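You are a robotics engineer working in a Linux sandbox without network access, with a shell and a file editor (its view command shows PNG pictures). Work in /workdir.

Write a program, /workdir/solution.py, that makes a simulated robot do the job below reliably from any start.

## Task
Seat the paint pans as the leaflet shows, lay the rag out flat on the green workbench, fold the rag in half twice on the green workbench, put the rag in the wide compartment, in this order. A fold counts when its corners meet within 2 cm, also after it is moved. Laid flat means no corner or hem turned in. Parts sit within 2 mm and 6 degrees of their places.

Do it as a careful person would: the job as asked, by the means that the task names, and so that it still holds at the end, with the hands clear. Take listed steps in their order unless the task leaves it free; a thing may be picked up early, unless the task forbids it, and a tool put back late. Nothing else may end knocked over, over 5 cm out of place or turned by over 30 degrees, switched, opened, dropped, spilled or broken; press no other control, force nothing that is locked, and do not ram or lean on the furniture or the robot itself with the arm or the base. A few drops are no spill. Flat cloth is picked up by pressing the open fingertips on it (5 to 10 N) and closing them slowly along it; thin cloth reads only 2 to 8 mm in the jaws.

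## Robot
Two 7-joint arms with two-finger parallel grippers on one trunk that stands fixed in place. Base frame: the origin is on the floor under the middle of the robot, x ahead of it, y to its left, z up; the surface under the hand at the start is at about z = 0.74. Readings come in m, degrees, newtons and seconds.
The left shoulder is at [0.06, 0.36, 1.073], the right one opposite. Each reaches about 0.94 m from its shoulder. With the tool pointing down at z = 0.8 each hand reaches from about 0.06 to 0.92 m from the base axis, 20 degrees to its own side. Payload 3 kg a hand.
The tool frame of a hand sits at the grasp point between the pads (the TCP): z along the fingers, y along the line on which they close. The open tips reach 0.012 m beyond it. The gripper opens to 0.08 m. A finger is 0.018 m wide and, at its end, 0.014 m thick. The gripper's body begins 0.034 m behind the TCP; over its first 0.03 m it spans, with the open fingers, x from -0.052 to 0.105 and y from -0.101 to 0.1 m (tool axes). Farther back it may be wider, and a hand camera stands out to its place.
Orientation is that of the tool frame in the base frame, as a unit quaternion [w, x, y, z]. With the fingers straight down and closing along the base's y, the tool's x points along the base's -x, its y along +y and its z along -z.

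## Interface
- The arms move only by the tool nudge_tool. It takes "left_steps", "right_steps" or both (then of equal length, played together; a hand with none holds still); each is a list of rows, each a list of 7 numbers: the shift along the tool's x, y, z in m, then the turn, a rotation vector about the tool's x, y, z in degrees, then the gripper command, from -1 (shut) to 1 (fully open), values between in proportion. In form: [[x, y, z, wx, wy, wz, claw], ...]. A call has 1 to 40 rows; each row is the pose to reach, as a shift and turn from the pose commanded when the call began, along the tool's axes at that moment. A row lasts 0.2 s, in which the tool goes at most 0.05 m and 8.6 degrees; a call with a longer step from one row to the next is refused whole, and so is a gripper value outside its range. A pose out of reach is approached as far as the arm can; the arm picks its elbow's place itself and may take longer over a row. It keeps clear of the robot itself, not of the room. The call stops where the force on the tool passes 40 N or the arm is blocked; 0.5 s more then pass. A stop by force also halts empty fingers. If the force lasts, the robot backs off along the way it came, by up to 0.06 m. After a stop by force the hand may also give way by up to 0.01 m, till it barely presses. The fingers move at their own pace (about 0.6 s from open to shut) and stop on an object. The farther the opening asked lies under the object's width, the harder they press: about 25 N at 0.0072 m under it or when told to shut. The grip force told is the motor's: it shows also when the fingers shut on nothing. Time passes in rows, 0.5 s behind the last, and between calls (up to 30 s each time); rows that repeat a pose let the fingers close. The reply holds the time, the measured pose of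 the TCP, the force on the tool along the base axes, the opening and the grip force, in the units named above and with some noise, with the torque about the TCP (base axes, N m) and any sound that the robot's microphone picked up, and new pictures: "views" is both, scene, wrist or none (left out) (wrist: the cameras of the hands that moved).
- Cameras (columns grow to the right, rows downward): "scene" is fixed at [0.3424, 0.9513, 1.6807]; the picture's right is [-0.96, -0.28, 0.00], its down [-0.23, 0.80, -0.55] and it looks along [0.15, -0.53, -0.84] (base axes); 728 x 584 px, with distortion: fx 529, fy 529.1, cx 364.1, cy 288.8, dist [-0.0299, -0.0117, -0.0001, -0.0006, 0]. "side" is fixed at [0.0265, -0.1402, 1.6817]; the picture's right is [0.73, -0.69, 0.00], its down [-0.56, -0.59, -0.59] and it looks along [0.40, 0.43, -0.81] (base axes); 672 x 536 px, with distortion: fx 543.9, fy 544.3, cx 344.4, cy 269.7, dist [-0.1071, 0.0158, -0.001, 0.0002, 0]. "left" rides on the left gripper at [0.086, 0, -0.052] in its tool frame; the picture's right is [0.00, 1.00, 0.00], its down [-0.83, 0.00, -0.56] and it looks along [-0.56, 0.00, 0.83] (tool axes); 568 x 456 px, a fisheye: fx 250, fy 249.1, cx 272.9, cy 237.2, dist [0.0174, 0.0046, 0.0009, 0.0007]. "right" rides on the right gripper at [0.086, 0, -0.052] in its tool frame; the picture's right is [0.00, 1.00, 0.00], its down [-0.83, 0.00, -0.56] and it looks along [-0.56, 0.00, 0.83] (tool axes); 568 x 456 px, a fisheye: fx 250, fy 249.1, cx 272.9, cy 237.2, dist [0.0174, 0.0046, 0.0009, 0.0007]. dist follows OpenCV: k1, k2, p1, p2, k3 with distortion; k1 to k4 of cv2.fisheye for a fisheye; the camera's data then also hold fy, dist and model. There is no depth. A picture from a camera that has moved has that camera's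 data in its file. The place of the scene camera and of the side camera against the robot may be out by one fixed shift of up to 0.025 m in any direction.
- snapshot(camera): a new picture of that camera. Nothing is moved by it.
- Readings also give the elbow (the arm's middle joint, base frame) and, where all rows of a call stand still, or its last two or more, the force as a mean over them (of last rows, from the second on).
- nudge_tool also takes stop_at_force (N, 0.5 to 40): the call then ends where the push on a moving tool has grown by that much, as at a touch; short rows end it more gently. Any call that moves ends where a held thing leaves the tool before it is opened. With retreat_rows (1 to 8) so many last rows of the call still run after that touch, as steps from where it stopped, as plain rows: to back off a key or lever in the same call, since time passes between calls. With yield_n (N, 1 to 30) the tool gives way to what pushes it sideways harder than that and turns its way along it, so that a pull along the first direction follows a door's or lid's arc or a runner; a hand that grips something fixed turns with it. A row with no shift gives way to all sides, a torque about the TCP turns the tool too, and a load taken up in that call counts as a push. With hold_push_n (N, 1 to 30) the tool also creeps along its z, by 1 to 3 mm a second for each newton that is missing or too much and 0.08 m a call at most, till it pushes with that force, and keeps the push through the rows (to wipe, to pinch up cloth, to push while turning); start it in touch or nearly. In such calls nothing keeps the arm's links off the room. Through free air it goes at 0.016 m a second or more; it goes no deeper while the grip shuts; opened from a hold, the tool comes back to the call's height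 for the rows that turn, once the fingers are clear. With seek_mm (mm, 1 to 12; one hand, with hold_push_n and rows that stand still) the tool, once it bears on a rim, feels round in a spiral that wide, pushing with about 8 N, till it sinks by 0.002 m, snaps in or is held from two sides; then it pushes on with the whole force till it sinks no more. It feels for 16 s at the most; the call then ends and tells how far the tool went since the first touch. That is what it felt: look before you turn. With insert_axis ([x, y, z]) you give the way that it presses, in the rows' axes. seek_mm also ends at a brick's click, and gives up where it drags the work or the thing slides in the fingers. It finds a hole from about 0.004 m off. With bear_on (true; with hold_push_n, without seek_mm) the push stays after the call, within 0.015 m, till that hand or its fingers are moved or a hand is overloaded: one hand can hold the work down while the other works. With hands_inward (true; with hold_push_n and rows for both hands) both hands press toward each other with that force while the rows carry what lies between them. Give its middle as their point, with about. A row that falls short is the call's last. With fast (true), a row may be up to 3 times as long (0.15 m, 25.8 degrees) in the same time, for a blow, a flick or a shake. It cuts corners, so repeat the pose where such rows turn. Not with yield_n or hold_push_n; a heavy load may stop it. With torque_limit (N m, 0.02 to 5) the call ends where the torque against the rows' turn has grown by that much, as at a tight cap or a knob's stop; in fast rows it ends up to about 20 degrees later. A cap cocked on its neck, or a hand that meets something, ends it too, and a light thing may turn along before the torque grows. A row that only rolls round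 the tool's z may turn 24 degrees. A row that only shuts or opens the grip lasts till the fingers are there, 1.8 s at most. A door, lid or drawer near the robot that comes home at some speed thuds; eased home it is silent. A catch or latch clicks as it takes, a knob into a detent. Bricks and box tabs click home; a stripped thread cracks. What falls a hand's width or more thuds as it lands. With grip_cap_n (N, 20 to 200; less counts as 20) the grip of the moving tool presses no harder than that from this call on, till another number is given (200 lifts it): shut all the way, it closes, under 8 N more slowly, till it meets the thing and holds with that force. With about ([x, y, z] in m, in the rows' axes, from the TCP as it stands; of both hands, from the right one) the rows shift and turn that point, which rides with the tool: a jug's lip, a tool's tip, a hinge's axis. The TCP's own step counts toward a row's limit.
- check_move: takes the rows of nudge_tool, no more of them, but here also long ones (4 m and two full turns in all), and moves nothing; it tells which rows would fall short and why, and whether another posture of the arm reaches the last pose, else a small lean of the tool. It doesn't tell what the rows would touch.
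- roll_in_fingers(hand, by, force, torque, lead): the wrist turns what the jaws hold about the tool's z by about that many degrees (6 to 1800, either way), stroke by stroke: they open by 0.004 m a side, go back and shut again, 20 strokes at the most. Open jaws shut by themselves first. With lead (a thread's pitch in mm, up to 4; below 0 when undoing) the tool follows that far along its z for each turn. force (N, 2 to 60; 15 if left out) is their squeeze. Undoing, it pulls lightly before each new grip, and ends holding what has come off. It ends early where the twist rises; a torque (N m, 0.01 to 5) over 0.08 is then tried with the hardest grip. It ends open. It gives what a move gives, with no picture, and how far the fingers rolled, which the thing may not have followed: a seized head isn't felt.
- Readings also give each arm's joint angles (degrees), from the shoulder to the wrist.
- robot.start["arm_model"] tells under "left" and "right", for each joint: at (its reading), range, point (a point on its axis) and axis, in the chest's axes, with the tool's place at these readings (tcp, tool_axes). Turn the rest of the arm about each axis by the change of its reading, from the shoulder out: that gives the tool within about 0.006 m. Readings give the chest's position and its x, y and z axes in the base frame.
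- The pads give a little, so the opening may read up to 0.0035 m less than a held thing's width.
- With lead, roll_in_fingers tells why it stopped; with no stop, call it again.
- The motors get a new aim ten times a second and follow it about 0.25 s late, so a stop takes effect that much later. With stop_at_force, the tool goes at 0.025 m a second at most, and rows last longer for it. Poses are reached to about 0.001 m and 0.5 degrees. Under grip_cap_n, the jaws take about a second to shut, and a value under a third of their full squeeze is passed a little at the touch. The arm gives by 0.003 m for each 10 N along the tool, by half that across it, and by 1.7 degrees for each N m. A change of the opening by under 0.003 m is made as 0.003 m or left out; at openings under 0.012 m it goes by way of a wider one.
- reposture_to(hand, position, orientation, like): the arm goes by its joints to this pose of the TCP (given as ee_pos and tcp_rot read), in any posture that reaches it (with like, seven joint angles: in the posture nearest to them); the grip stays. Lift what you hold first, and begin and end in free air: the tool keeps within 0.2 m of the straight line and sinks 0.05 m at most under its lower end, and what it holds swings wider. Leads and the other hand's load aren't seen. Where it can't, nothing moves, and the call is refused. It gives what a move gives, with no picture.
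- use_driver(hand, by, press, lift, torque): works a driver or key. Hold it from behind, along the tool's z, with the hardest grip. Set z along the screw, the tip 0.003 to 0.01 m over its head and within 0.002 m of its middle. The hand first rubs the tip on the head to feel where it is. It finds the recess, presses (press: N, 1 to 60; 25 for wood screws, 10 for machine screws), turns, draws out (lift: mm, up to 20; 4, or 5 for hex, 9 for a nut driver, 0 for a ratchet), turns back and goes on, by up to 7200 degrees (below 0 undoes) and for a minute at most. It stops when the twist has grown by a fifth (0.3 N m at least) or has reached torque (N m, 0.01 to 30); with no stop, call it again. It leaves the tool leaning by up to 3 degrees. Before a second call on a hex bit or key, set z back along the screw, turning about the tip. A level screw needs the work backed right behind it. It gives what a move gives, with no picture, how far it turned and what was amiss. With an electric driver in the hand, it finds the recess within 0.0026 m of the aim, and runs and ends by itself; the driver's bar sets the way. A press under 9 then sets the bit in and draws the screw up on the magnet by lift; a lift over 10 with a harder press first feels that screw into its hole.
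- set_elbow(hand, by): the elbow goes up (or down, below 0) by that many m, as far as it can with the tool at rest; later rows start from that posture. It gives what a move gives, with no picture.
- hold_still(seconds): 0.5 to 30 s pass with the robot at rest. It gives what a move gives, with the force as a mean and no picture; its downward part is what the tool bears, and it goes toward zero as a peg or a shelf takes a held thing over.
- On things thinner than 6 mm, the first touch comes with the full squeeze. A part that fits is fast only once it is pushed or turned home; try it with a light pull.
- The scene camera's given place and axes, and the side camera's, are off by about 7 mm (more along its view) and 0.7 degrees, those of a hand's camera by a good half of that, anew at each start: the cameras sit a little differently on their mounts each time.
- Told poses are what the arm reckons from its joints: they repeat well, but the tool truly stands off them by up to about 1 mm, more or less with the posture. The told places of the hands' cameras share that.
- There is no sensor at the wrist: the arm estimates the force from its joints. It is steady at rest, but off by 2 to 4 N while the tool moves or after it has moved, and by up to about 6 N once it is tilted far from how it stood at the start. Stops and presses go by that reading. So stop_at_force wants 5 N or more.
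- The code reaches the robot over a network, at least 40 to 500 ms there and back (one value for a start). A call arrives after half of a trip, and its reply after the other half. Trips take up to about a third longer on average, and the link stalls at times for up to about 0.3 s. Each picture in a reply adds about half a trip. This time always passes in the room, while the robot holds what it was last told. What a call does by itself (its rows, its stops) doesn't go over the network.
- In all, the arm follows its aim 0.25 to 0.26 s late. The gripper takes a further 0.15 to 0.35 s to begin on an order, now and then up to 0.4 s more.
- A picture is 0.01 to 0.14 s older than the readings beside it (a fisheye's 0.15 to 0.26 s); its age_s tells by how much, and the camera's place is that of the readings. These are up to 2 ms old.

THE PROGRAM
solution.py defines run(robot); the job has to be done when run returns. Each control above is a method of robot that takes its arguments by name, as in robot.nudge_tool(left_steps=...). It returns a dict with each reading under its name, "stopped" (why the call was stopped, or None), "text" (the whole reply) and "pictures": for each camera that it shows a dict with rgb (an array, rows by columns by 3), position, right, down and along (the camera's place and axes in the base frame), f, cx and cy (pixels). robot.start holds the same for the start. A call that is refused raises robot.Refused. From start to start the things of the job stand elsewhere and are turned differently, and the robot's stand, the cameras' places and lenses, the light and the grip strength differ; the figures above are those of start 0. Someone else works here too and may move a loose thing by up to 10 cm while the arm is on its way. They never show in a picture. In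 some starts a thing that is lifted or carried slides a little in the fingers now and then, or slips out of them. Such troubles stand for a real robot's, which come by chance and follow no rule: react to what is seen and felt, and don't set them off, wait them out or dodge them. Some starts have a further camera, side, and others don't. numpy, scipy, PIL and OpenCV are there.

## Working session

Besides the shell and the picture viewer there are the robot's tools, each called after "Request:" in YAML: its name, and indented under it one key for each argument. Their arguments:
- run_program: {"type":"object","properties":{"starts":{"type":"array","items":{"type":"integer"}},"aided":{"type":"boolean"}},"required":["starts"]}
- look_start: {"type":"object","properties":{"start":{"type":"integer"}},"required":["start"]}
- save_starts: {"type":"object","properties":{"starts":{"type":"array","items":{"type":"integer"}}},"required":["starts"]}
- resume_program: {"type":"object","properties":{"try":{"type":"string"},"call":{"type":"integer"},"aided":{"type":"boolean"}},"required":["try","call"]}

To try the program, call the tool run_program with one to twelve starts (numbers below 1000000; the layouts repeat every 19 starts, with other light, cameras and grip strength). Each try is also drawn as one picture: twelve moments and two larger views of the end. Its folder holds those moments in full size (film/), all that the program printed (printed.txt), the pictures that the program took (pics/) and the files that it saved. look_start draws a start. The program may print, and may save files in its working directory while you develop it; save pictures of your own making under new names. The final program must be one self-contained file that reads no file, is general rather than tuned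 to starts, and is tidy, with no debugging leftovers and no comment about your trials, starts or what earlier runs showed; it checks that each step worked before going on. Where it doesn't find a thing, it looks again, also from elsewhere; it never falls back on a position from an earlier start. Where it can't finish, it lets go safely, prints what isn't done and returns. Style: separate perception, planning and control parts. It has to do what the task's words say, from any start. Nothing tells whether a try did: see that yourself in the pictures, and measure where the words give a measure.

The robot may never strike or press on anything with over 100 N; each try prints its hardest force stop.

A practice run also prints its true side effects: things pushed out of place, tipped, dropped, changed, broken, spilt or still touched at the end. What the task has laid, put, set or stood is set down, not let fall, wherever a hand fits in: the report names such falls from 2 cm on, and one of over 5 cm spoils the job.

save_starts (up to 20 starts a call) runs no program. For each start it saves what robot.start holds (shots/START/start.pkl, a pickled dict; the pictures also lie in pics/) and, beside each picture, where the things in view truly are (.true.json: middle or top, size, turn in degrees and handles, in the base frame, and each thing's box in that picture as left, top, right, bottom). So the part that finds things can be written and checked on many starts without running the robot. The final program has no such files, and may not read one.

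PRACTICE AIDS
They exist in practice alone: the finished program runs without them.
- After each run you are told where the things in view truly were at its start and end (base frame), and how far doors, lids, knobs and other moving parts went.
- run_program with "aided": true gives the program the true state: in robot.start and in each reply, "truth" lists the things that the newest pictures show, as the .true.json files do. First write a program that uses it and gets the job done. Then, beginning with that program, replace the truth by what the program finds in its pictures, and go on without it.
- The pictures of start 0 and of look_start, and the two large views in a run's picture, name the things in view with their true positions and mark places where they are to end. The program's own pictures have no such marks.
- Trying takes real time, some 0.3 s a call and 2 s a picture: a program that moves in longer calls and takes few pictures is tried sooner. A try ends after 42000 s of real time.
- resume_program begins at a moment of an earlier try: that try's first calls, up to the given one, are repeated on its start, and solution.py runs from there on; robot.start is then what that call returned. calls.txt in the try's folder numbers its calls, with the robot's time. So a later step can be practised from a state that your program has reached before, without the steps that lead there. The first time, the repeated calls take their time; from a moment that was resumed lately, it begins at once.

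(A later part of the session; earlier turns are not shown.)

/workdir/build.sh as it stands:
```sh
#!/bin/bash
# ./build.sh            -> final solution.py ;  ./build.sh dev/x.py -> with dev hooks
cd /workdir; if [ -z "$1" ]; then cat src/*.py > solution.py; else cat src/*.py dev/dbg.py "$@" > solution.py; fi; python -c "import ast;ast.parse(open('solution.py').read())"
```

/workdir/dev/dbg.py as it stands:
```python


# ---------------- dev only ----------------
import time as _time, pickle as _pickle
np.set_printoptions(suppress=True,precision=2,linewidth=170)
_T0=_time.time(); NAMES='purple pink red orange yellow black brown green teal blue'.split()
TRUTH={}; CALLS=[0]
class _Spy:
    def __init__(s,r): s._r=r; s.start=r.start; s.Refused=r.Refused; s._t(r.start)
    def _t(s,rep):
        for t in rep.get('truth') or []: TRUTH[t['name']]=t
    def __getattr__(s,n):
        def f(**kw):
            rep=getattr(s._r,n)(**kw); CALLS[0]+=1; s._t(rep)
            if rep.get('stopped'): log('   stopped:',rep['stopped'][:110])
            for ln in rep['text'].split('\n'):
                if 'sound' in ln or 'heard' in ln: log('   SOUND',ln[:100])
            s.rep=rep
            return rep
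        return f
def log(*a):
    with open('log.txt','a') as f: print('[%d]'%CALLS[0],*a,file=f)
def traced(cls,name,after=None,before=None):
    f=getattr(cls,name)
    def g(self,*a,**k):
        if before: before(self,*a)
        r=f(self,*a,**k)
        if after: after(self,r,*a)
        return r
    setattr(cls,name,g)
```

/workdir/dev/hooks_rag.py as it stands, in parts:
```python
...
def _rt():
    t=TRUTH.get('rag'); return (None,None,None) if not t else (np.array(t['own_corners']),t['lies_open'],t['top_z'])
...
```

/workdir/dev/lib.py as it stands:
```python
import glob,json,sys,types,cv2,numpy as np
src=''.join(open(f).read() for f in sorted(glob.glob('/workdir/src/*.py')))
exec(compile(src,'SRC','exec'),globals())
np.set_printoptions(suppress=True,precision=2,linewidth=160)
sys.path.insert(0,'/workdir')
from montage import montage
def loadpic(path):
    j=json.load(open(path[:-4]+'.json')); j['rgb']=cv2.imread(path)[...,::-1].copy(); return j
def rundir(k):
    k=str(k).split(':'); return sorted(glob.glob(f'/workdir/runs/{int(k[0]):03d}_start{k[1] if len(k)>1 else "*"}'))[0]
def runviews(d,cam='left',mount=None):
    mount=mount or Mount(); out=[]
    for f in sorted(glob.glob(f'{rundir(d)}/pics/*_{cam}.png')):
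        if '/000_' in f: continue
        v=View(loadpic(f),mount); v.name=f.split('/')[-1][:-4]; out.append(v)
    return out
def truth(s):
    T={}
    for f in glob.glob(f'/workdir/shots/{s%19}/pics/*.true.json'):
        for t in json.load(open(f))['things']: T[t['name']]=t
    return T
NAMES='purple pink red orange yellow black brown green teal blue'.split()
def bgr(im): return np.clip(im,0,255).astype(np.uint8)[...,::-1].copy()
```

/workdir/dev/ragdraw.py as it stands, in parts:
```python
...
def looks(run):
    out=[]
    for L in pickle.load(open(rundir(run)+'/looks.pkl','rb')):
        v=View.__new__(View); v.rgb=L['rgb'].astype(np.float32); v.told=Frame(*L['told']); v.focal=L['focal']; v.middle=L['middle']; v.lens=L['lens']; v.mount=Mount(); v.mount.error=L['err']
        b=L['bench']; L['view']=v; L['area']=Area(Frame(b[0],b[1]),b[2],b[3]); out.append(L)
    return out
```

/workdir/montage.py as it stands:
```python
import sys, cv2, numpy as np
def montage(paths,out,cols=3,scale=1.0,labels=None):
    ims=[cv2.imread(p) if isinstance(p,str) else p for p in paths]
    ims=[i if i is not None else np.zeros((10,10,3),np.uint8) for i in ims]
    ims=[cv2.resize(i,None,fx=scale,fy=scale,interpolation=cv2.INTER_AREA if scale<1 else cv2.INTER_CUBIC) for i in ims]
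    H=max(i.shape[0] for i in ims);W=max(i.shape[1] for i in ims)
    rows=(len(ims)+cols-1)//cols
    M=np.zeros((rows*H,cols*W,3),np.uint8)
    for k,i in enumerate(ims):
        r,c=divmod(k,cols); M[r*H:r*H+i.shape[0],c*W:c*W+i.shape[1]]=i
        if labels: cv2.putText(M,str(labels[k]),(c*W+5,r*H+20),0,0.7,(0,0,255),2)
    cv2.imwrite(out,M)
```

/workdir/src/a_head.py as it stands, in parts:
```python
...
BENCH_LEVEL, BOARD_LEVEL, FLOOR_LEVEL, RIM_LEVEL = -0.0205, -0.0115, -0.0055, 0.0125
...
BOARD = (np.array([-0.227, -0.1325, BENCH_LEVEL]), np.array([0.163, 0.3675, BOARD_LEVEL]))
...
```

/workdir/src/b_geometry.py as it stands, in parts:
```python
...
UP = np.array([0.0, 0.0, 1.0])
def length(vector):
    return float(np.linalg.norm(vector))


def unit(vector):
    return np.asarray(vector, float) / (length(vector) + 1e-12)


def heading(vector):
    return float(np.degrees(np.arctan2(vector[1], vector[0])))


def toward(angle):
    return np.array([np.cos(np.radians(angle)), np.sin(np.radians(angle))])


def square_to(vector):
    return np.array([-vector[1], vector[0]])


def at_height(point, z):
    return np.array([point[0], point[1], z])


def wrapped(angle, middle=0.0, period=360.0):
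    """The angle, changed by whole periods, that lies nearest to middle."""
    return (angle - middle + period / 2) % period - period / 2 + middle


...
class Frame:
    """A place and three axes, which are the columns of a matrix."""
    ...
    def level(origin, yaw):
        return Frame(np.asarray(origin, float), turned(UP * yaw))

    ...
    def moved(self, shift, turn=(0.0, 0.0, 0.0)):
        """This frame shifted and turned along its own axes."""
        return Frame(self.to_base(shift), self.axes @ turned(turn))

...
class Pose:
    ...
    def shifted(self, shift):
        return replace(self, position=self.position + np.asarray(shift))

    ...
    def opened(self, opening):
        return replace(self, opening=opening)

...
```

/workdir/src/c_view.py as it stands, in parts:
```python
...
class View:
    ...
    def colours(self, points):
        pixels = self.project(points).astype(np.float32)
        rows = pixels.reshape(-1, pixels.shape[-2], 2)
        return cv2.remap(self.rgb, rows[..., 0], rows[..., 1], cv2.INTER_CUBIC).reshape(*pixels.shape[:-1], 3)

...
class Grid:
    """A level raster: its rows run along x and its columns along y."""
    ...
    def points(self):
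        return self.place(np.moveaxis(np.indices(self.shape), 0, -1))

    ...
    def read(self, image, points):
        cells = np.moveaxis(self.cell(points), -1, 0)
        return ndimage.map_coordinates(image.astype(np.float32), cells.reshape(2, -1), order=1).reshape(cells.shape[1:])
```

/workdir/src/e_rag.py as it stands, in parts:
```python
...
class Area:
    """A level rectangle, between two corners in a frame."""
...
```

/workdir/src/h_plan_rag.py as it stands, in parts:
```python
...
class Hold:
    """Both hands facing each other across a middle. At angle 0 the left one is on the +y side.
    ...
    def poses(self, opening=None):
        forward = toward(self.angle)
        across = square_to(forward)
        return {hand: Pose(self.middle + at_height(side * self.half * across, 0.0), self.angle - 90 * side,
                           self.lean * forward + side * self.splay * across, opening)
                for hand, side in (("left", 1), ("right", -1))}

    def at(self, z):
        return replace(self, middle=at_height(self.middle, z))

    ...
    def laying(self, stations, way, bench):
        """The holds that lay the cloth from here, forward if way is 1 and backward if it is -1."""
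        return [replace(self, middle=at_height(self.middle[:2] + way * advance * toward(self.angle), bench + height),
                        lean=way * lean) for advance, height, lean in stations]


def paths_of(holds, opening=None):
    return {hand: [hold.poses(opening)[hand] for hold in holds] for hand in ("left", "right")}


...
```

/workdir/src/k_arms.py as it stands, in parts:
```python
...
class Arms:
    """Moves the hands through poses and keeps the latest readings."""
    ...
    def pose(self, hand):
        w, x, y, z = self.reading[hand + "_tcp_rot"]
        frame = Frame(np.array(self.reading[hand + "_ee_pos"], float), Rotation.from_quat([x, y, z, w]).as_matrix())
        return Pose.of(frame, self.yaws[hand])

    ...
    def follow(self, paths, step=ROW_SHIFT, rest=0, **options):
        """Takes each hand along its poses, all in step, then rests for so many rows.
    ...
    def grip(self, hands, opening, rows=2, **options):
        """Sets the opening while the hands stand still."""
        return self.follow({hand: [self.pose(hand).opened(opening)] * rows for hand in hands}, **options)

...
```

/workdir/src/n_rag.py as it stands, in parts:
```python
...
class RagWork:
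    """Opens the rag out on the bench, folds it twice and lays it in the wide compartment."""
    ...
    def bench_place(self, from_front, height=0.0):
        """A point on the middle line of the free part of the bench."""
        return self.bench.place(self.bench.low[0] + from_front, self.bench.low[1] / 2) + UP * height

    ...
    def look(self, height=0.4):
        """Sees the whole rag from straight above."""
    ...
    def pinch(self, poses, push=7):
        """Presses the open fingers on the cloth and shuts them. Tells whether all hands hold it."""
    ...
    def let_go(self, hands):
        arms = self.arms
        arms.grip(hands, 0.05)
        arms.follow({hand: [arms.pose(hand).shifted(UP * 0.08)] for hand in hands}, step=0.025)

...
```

View /workdir/v/a.png

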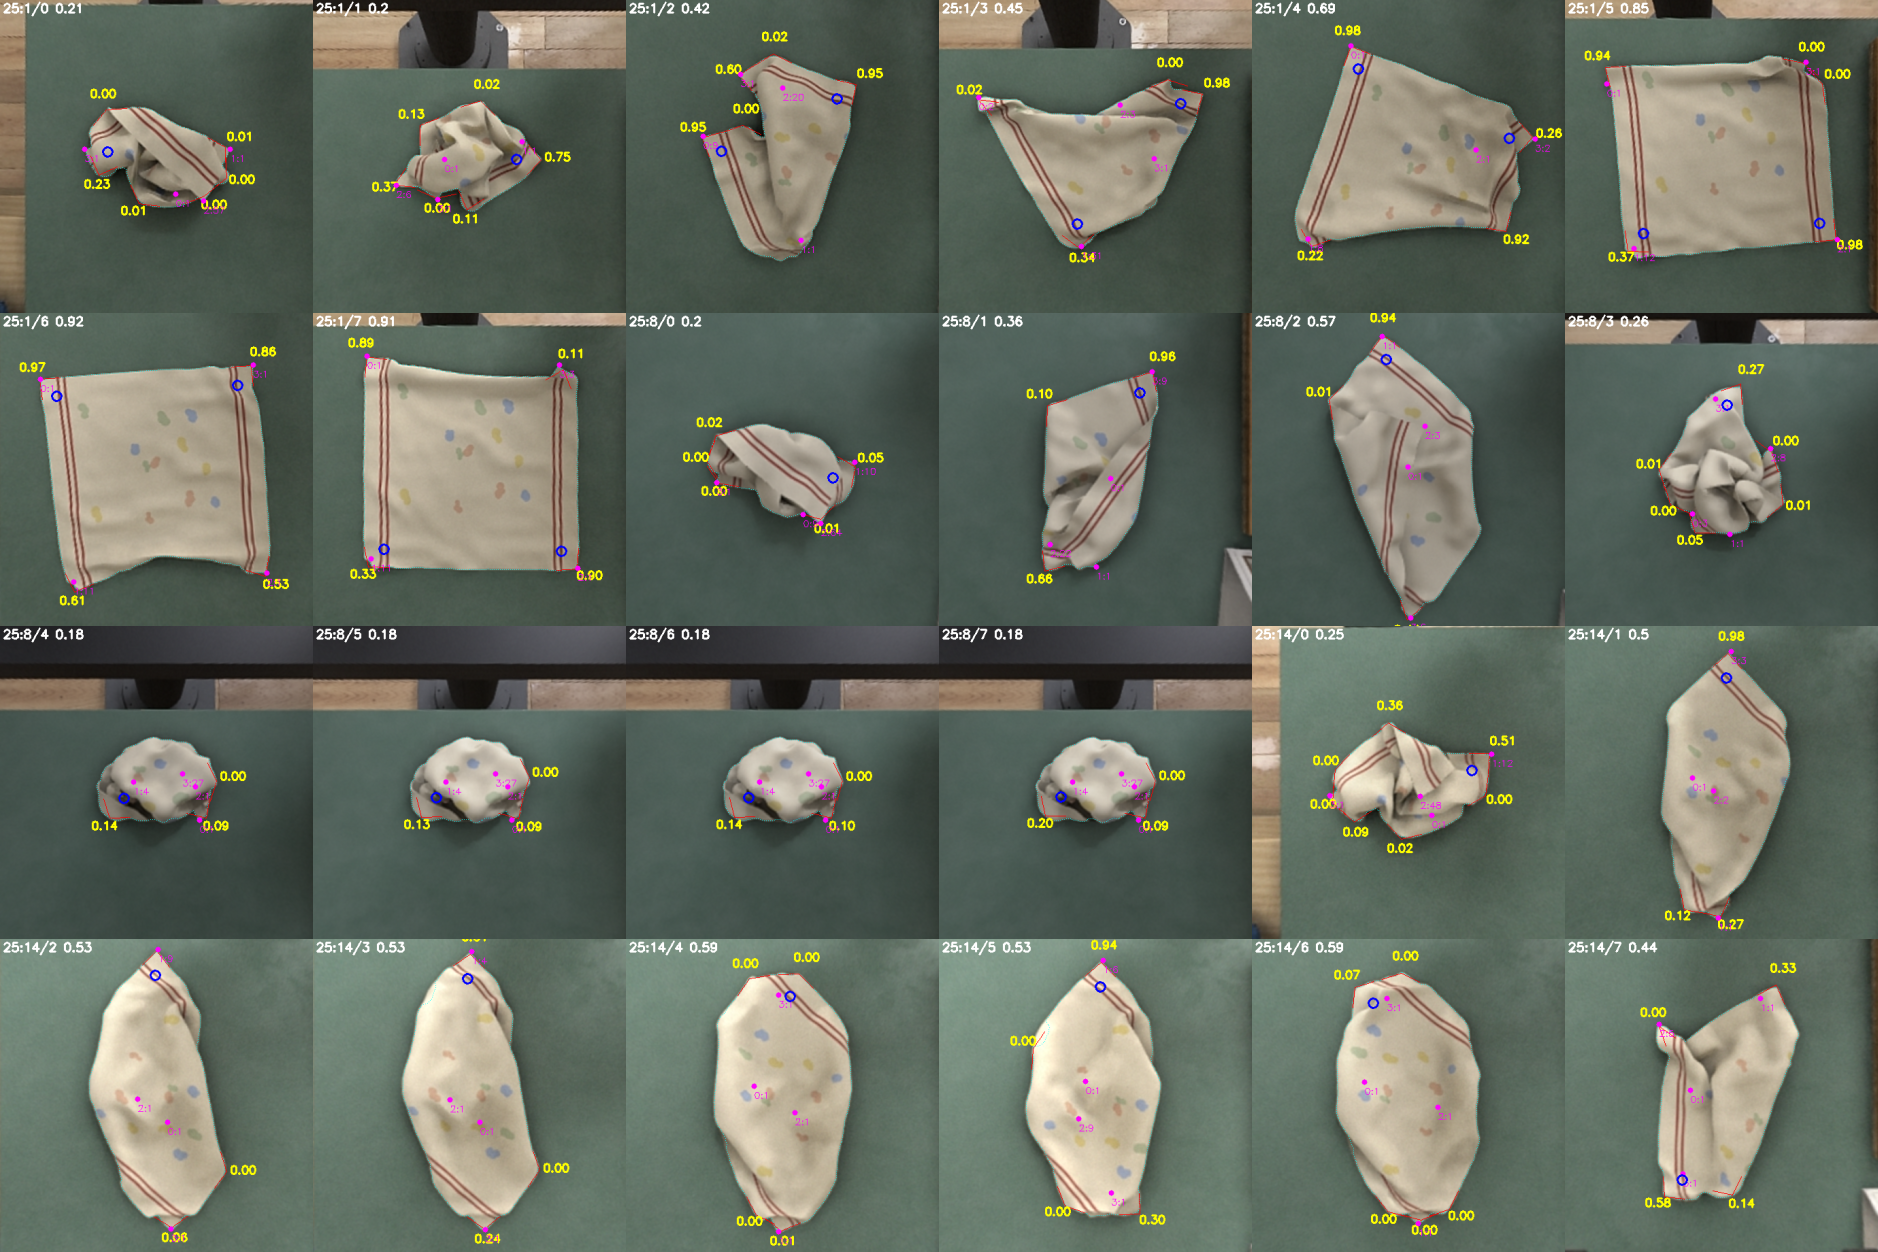

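```bash
cd /workdir; cat > /tmp/t.py <<'E'
exec(open('/workdir/dev/lib.py').read()); exec(open('/workdir/dev/ragdraw.py').read())
Ls=looks('25:1'); ims=[];lab=[]
for i in (5,6,7):
    L=Ls[i]
    for k in range(4):
        t=L['truth'][0][k]; g=Grid(t,.06,.742,.0004); im=bgr(L['view'].colours(g.points())); cv2.circle(im,(150,150),2,(255,0,255),-1); ims.append(im); lab.append(f"{i} c{k} z{(t[2]-.74)*1e3:.0f}")
montage(ims,'v/a.png',4,1,lab)
E
python /tmp/t.py; ls runs/025_start1/film
```

```text
00_0s.png
01_25s.png
02_42s.png
03_65s.png
04_82s.png
05_102s.png
06_130s.png
07_160s.png
08_192s.png
09_232s.png
10_274s.png
11_324s.png
```

View /workdir/v/a.png

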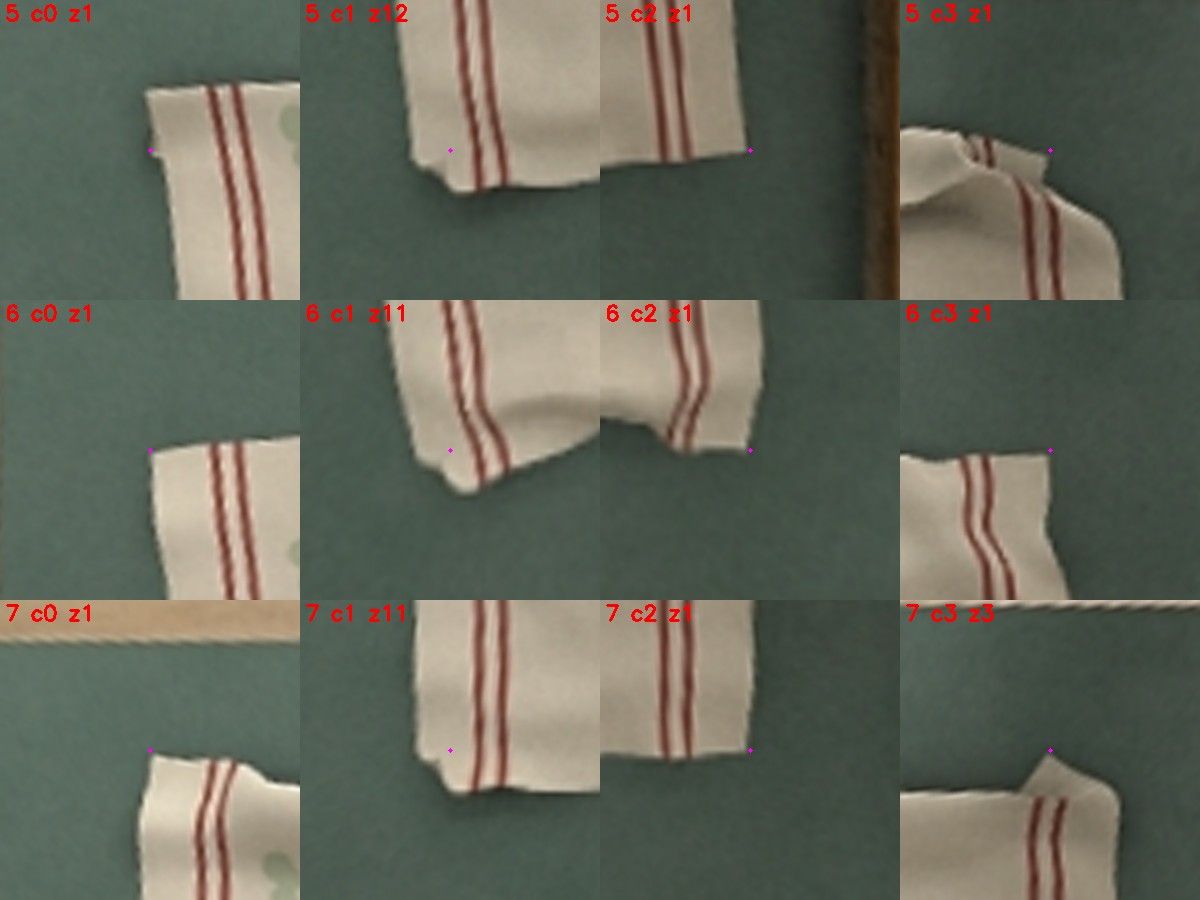

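```bash
cd /workdir; cat > dev/x_common.py <<'E'
def _resume(robot,tray=(.547,.4305,.7605)):
    robot=_Spy(robot); arms=Arms(robot)
    for h,m in (('left',-70),('right',70)): arms.yaws[h]=m; arms.yaws[h]=arms.pose(h).yaw
    board=Frame.level(tray,0); r=RagWork(arms,board)
    r.bench=Area(board.moved([0,BOARD[0][1],BENCH_LEVEL]),np.array([-.26,-.49]),np.array([.5,0])); r.spot=r.bench_place(.27)
    return arms,r
def _state(tag):
    c,o,top=_rt(); log(tag,'open',o,'top',top,'sides',np.round(np.linalg.norm(c-np.roll(c,1,0),axis=1)*1e3).astype(int),'diag',np.round(np.linalg.norm(c[:2]-c[2:],axis=1)*1e3).astype(int),'z',np.round((c[:,2]-.74)*1e3).astype(int))
E
cat > dev/x1.py <<'E'
def variant(r,way,along,inside,opening,back,mode,on):
    arms=r.arms; c=_rt()[0]; idx=np.argsort(-way*c[:,0])[:2]; L,R=sorted(c[idx],key=lambda p:-p[1])
    u=unit((L-R)[:2]); n=square_to(u); n=n*np.sign(n[0])*-way
    mid=(L+R)[:2]/2+inside*n
    hold=Hold(at_height(mid,.759),wrapped(heading(u)-90),length((L-R)[:2])/2-along)
    if not r.pinch(hold.poses(opening)): r.let_go(['left','right']); return
    arms.follow(paths_of([hold.at(.80)]),step=.025)
    hang=replace(hold,middle=r.bench_place(0.04 if way>0 else .465,.32),angle=0.)
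    arms.follow(paths_of([hold.at(1.01),replace(hang,middle=r.bench_place(.24,.32))]),step=.03)
    d=inside-.027
    st=[(0,.32,0),(.01,.295-d,0),(.11,.26-d,0),(.21,.16-d*.5,0),(.34-d,.05,0)]
    holds=hang.laying(st,way,.74)
    arms.follow(paths_of(holds[:1]),step=.025,rest=5); arms.follow(paths_of(holds[1:3]),step=.015)
    f=way*toward(0); H=['left','right']
    if mode=='air':
        arms.follow(paths_of(holds[3:]+hang.laying([(.36-d,.04,0)],way,.74)),step=.02)
        arms.follow(paths_of(hang.laying([(.36-d,.04,30)],way,.74)))
        arms.follow(paths_of(hang.laying([(.365-d,.04,30),(.375-d,.04,30)],way,.74),.04),rest=1)
        arms.follow(paths_of(hang.laying([(.41-d,.07,30),(.41-d,.12,0)],way,.74)),step=.02)
    else:
        arms.follow(paths_of(holds[3:]+hang.laying([(.35-d,.045,0),(.35-d-back,.02,0)],way,.74)),step=.015)
        arms.grip(H,0.,rows=6,hold_push_n=5)
        P={h:arms.pose(h) for h in H}; W=opening+.008
        arms.follow({h:[P[h].shifted(at_height(f*w/2,0)).opened(w) for w in np.linspace(.012,W,8)]+[P[h].shifted(at_height(f*(W/2+on),0)).opened(W)] for h in H},step=.008,rest=2,hold_push_n=5)
        arms.follow({h:[arms.pose(h).shifted(UP*.08)] for h in H},step=.025)
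    r.spot=r.bench_place(.25); r.look(); _state(f'== {along} {inside} {opening} {back} {mode} {on}')
def run(robot):
    arms,r=_resume(robot); r.look(); _state('start')
    variant(r,-1,.026,.052,.052,.02,'press',.03)
    variant(r,1,.026,.040,.046,.012,'press',.025)
    variant(r,-1,.026,.027,.042,0,'air',0)
    variant(r,1,.026,.027,.042,0,'press',.02)
    variant(r,-1,.040,.052,.052,.02,'press',.03)
    variant(r,1,.026,.052,.052,.02,'press',.03)
E
./build.sh dev/hooks_rag.py dev/x_common.py dev/x1.py
```

```text
(no output)
```

Request:
resume_program:
  try: "011_start1"
  call: 84
  aided: true

```text
start 1: the program ran to its end; ended at 392 s after 86 calls; force stops 0; side effects: none; picture: runs/026_start1/film.png
truly, at the start (base frame, m): yellow paint pan middle [0.408, 0.63, 0.756], turned 1.0 degrees; orange paint pan middle [0.33, 0.54, 0.756], turned 36.0 degrees; red paint pan middle [0.408, 0.466, 0.756], turned 0.0 degrees; pink paint pan middle [0.315, 0.387, 0.755], turned 90.0 degrees; purple paint pan middle [0.321, 0.699, 0.756], turned -43.0 degrees; blue paint pan middle [0.408, 0.384, 0.756], turned 3.0 degrees; teal paint pan middle [0.408, 0.548, 0.756], turned -3.0 degrees; green paint pan middle [0.345, 0.466, 0.756], turned -1.0 degrees; brown paint pan middle [0.345, 0.63, 0.756], turned 0.0 degrees; black paint pan middle [0.377, 0.76, 0.756], turned 108.0 degrees; rag middle [0.515, 0.011, 0.767], its own corners [[0.563, 0.024, 0.741], [0.497, 0.104, 0.741], [0.566, 0.063, 0.797], [0.497, -0.11, 0.741]], 21% lying open; green workbench top [0.707, 0.518, 0.74], turned 90.0 degrees; wide compartment top [0.577, 0.641, 0.755], turned 90.0 degrees; paint board middle [0.515, 0.548, 0.75], turned -90.0 degrees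; sketch box middle [0.577, 0.548, 0.761], turned -90.0 degrees
truly, at the end (base frame, m): yellow paint pan middle [0.408, 0.63, 0.756], turned 1.0 degrees; orange paint pan middle [0.33, 0.54, 0.756], turned 36.0 degrees; red paint pan middle [0.408, 0.466, 0.756], turned 0.0 degrees; pink paint pan middle [0.315, 0.387, 0.755], turned 90.0 degrees; purple paint pan middle [0.321, 0.699, 0.756], turned -43.0 degrees; blue paint pan middle [0.408, 0.384, 0.756], turned 3.0 degrees; teal paint pan middle [0.408, 0.548, 0.756], turned -3.0 degrees; green paint pan middle [0.345, 0.466, 0.756], turned -1.0 degrees; brown paint pan middle [0.345, 0.63, 0.756], turned 0.0 degrees; black paint pan middle [0.377, 0.76, 0.756], turned 108.0 degrees; rag middle [0.617, 0.042, 0.744], its own corners [[0.751, -0.102, 0.741], [0.494, -0.135, 0.741], [0.444, 0.177, 0.741], [0.747, 0.206, 0.741]], 89% lying open; green workbench top [0.707, 0.518, 0.74], turned 90.0 degrees; wide compartment top [0.577, 0.641, 0.755], turned 90.0 degrees; blue t-shirt middle [0.765, -0.329, 0.735], its own corners (two of the hem, then the upper outer ends) [[0.77, -0.248, 0.702], [0.788, -0.324, 0.701], [0.667, -0.345, 0.701], [0.838, -0.268, 0.703]], the middle of its top edge [0.712, -0.421, 0.702], 17% lying open
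```

```bash
cd /workdir && grep '==' runs/026_start1/log.txt | head -40; cat dev/x1.py; cat dev/x_common.py
```

```text
[16] == 0.026 0.052 0.052 0.02 press 0.03 open 0.88 top 0.763 sides [314 267 299 301] diag [423 412] z [1 1 1 1]
[32] == 0.026 0.04 0.046 0.012 press 0.025 open 0.96 top 0.76 sides [304 313 314 314] diag [440 441] z [1 1 1 1]
[54] == 0.026 0.027 0.042 0 press 0.02 open 1.0 top 0.746 sides [313 310 312 316] diag [441 443] z [1 1 1 1]
[70] == 0.04 0.052 0.052 0.02 press 0.03 open 0.85 top 0.767 sides [315 280 312 255] diag [409 414] z [1 1 1 1]
[86] == 0.026 0.052 0.052 0.02 press 0.03 open 0.89 top 0.769 sides [308 259 316 304] diag [415 425] z [1 1 1 1]
def variant(r,way,along,inside,opening,back,mode,on):
    arms=r.arms; c=_rt()[0]; idx=np.argsort(-way*c[:,0])[:2]; L,R=sorted(c[idx],key=lambda p:-p[1])
    u=unit((L-R)[:2]); n=square_to(u); n=n*np.sign(n[0])*-way
    mid=(L+R)[:2]/2+inside*n
    hold=Hold(at_height(mid,.759),wrapped(heading(u)-90),length((L-R)[:2])/2-along)
    if not r.pinch(hold.poses(opening)): r.let_go(['left','right']); return
    arms.follow(paths_of([hold.at(.80)]),step=.025)
    hang=replace(hold,middle=r.bench_place(0.04 if way>0 else .465,.32),angle=0.)
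    arms.follow(paths_of([hold.at(1.01),replace(hang,middle=r.bench_place(.24,.32))]),step=.03)
    d=inside-.027
    st=[(0,.32,0),(.01,.295-d,0),(.11,.26-d,0),(.21,.16-d*.5,0),(.34-d,.05,0)]
    holds=hang.laying(st,way,.74)
    arms.follow(paths_of(holds[:1]),step=.025,rest=5); arms.follow(paths_of(holds[1:3]),step=.015)
    f=way*toward(0); H=['left','right']
    if mode=='air':
        arms.follow(paths_of(holds[3:]+hang.laying([(.36-d,.04,0)],way,.74)),step=.02)
        arms.follow(paths_of(hang.laying([(.36-d,.04,30)],way,.74)))
        arms.follow(paths_of(hang.laying([(.365-d,.04,30),(.375-d,.04,30)],way,.74),.04),rest=1)
        arms.follow(paths_of(hang.laying([(.41-d,.07,30),(.41-d,.12,0)],way,.74)),step=.02)
    else:
        arms.follow(paths_of(holds[3:]+hang.laying([(.35-d,.045,0),(.35-d-back,.02,0)],way,.74)),step=.015)
        arms.grip(H,0.,rows=6,hold_push_n=5)
        P={h:arms.pose(h) for h in H}; W=opening+.008
        arms.follow({h:[P[h].shifted(at_height(f*w/2,0)).opened(w) for w in np.linspace(.012,W,8)]+[P[h].shifted(at_height(f*(W/2+on),0)).opened(W)] for h in H},step=.008,rest=2,hold_push_n=5)
        arms.follow({h:[arms.pose(h).shifted(UP*.08)] for h in H},step=.025)
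    r.spot=r.bench_place(.25); r.look(); _state(f'== {along} {inside} {opening} {back} {mode} {on}')
def run(robot):
    arms,r=_resume(robot); r.look(); _state('start')
    variant(r,-1,.026,.052,.052,.02,'press',.03)
    variant(r,1,.026,.040,.046,.012,'press',.025)
    variant(r,-1,.026,.027,.042,0,'air',0)
    variant(r,1,.026,.027,.042,0,'press',.02)
    variant(r,-1,.040,.052,.052,.02,'press',.03)
    variant(r,1,.026,.052,.052,.02,'press',.03)
def _resume(robot,tray=(.547,.4305,.7605)):
    robot=_Spy(robot); arms=Arms(robot)
    for h,m in (('left',-70),('right',70)): arms.yaws[h]=m; arms.yaws[h]=arms.pose(h).yaw
    board=Frame.level(tray,0); r=RagWork(arms,board)
    r.bench=Area(board.moved([0,BOARD[0][1],BENCH_LEVEL]),np.array([-.26,-.49]),np.array([.5,0])); r.spot=r.bench_place(.27)
    return arms,r
def _state(tag):
    c,o,top=_rt(); log(tag,'open',o,'top',top,'sides',np.round(np.linalg.norm(c-np.roll(c,1,0),axis=1)*1e3).astype(int),'diag',np.round(np.linalg.norm(c[:2]-c[2:],axis=1)*1e3).astype(int),'z',np.round((c[:,2]-.74)*1e3).astype(int))
```

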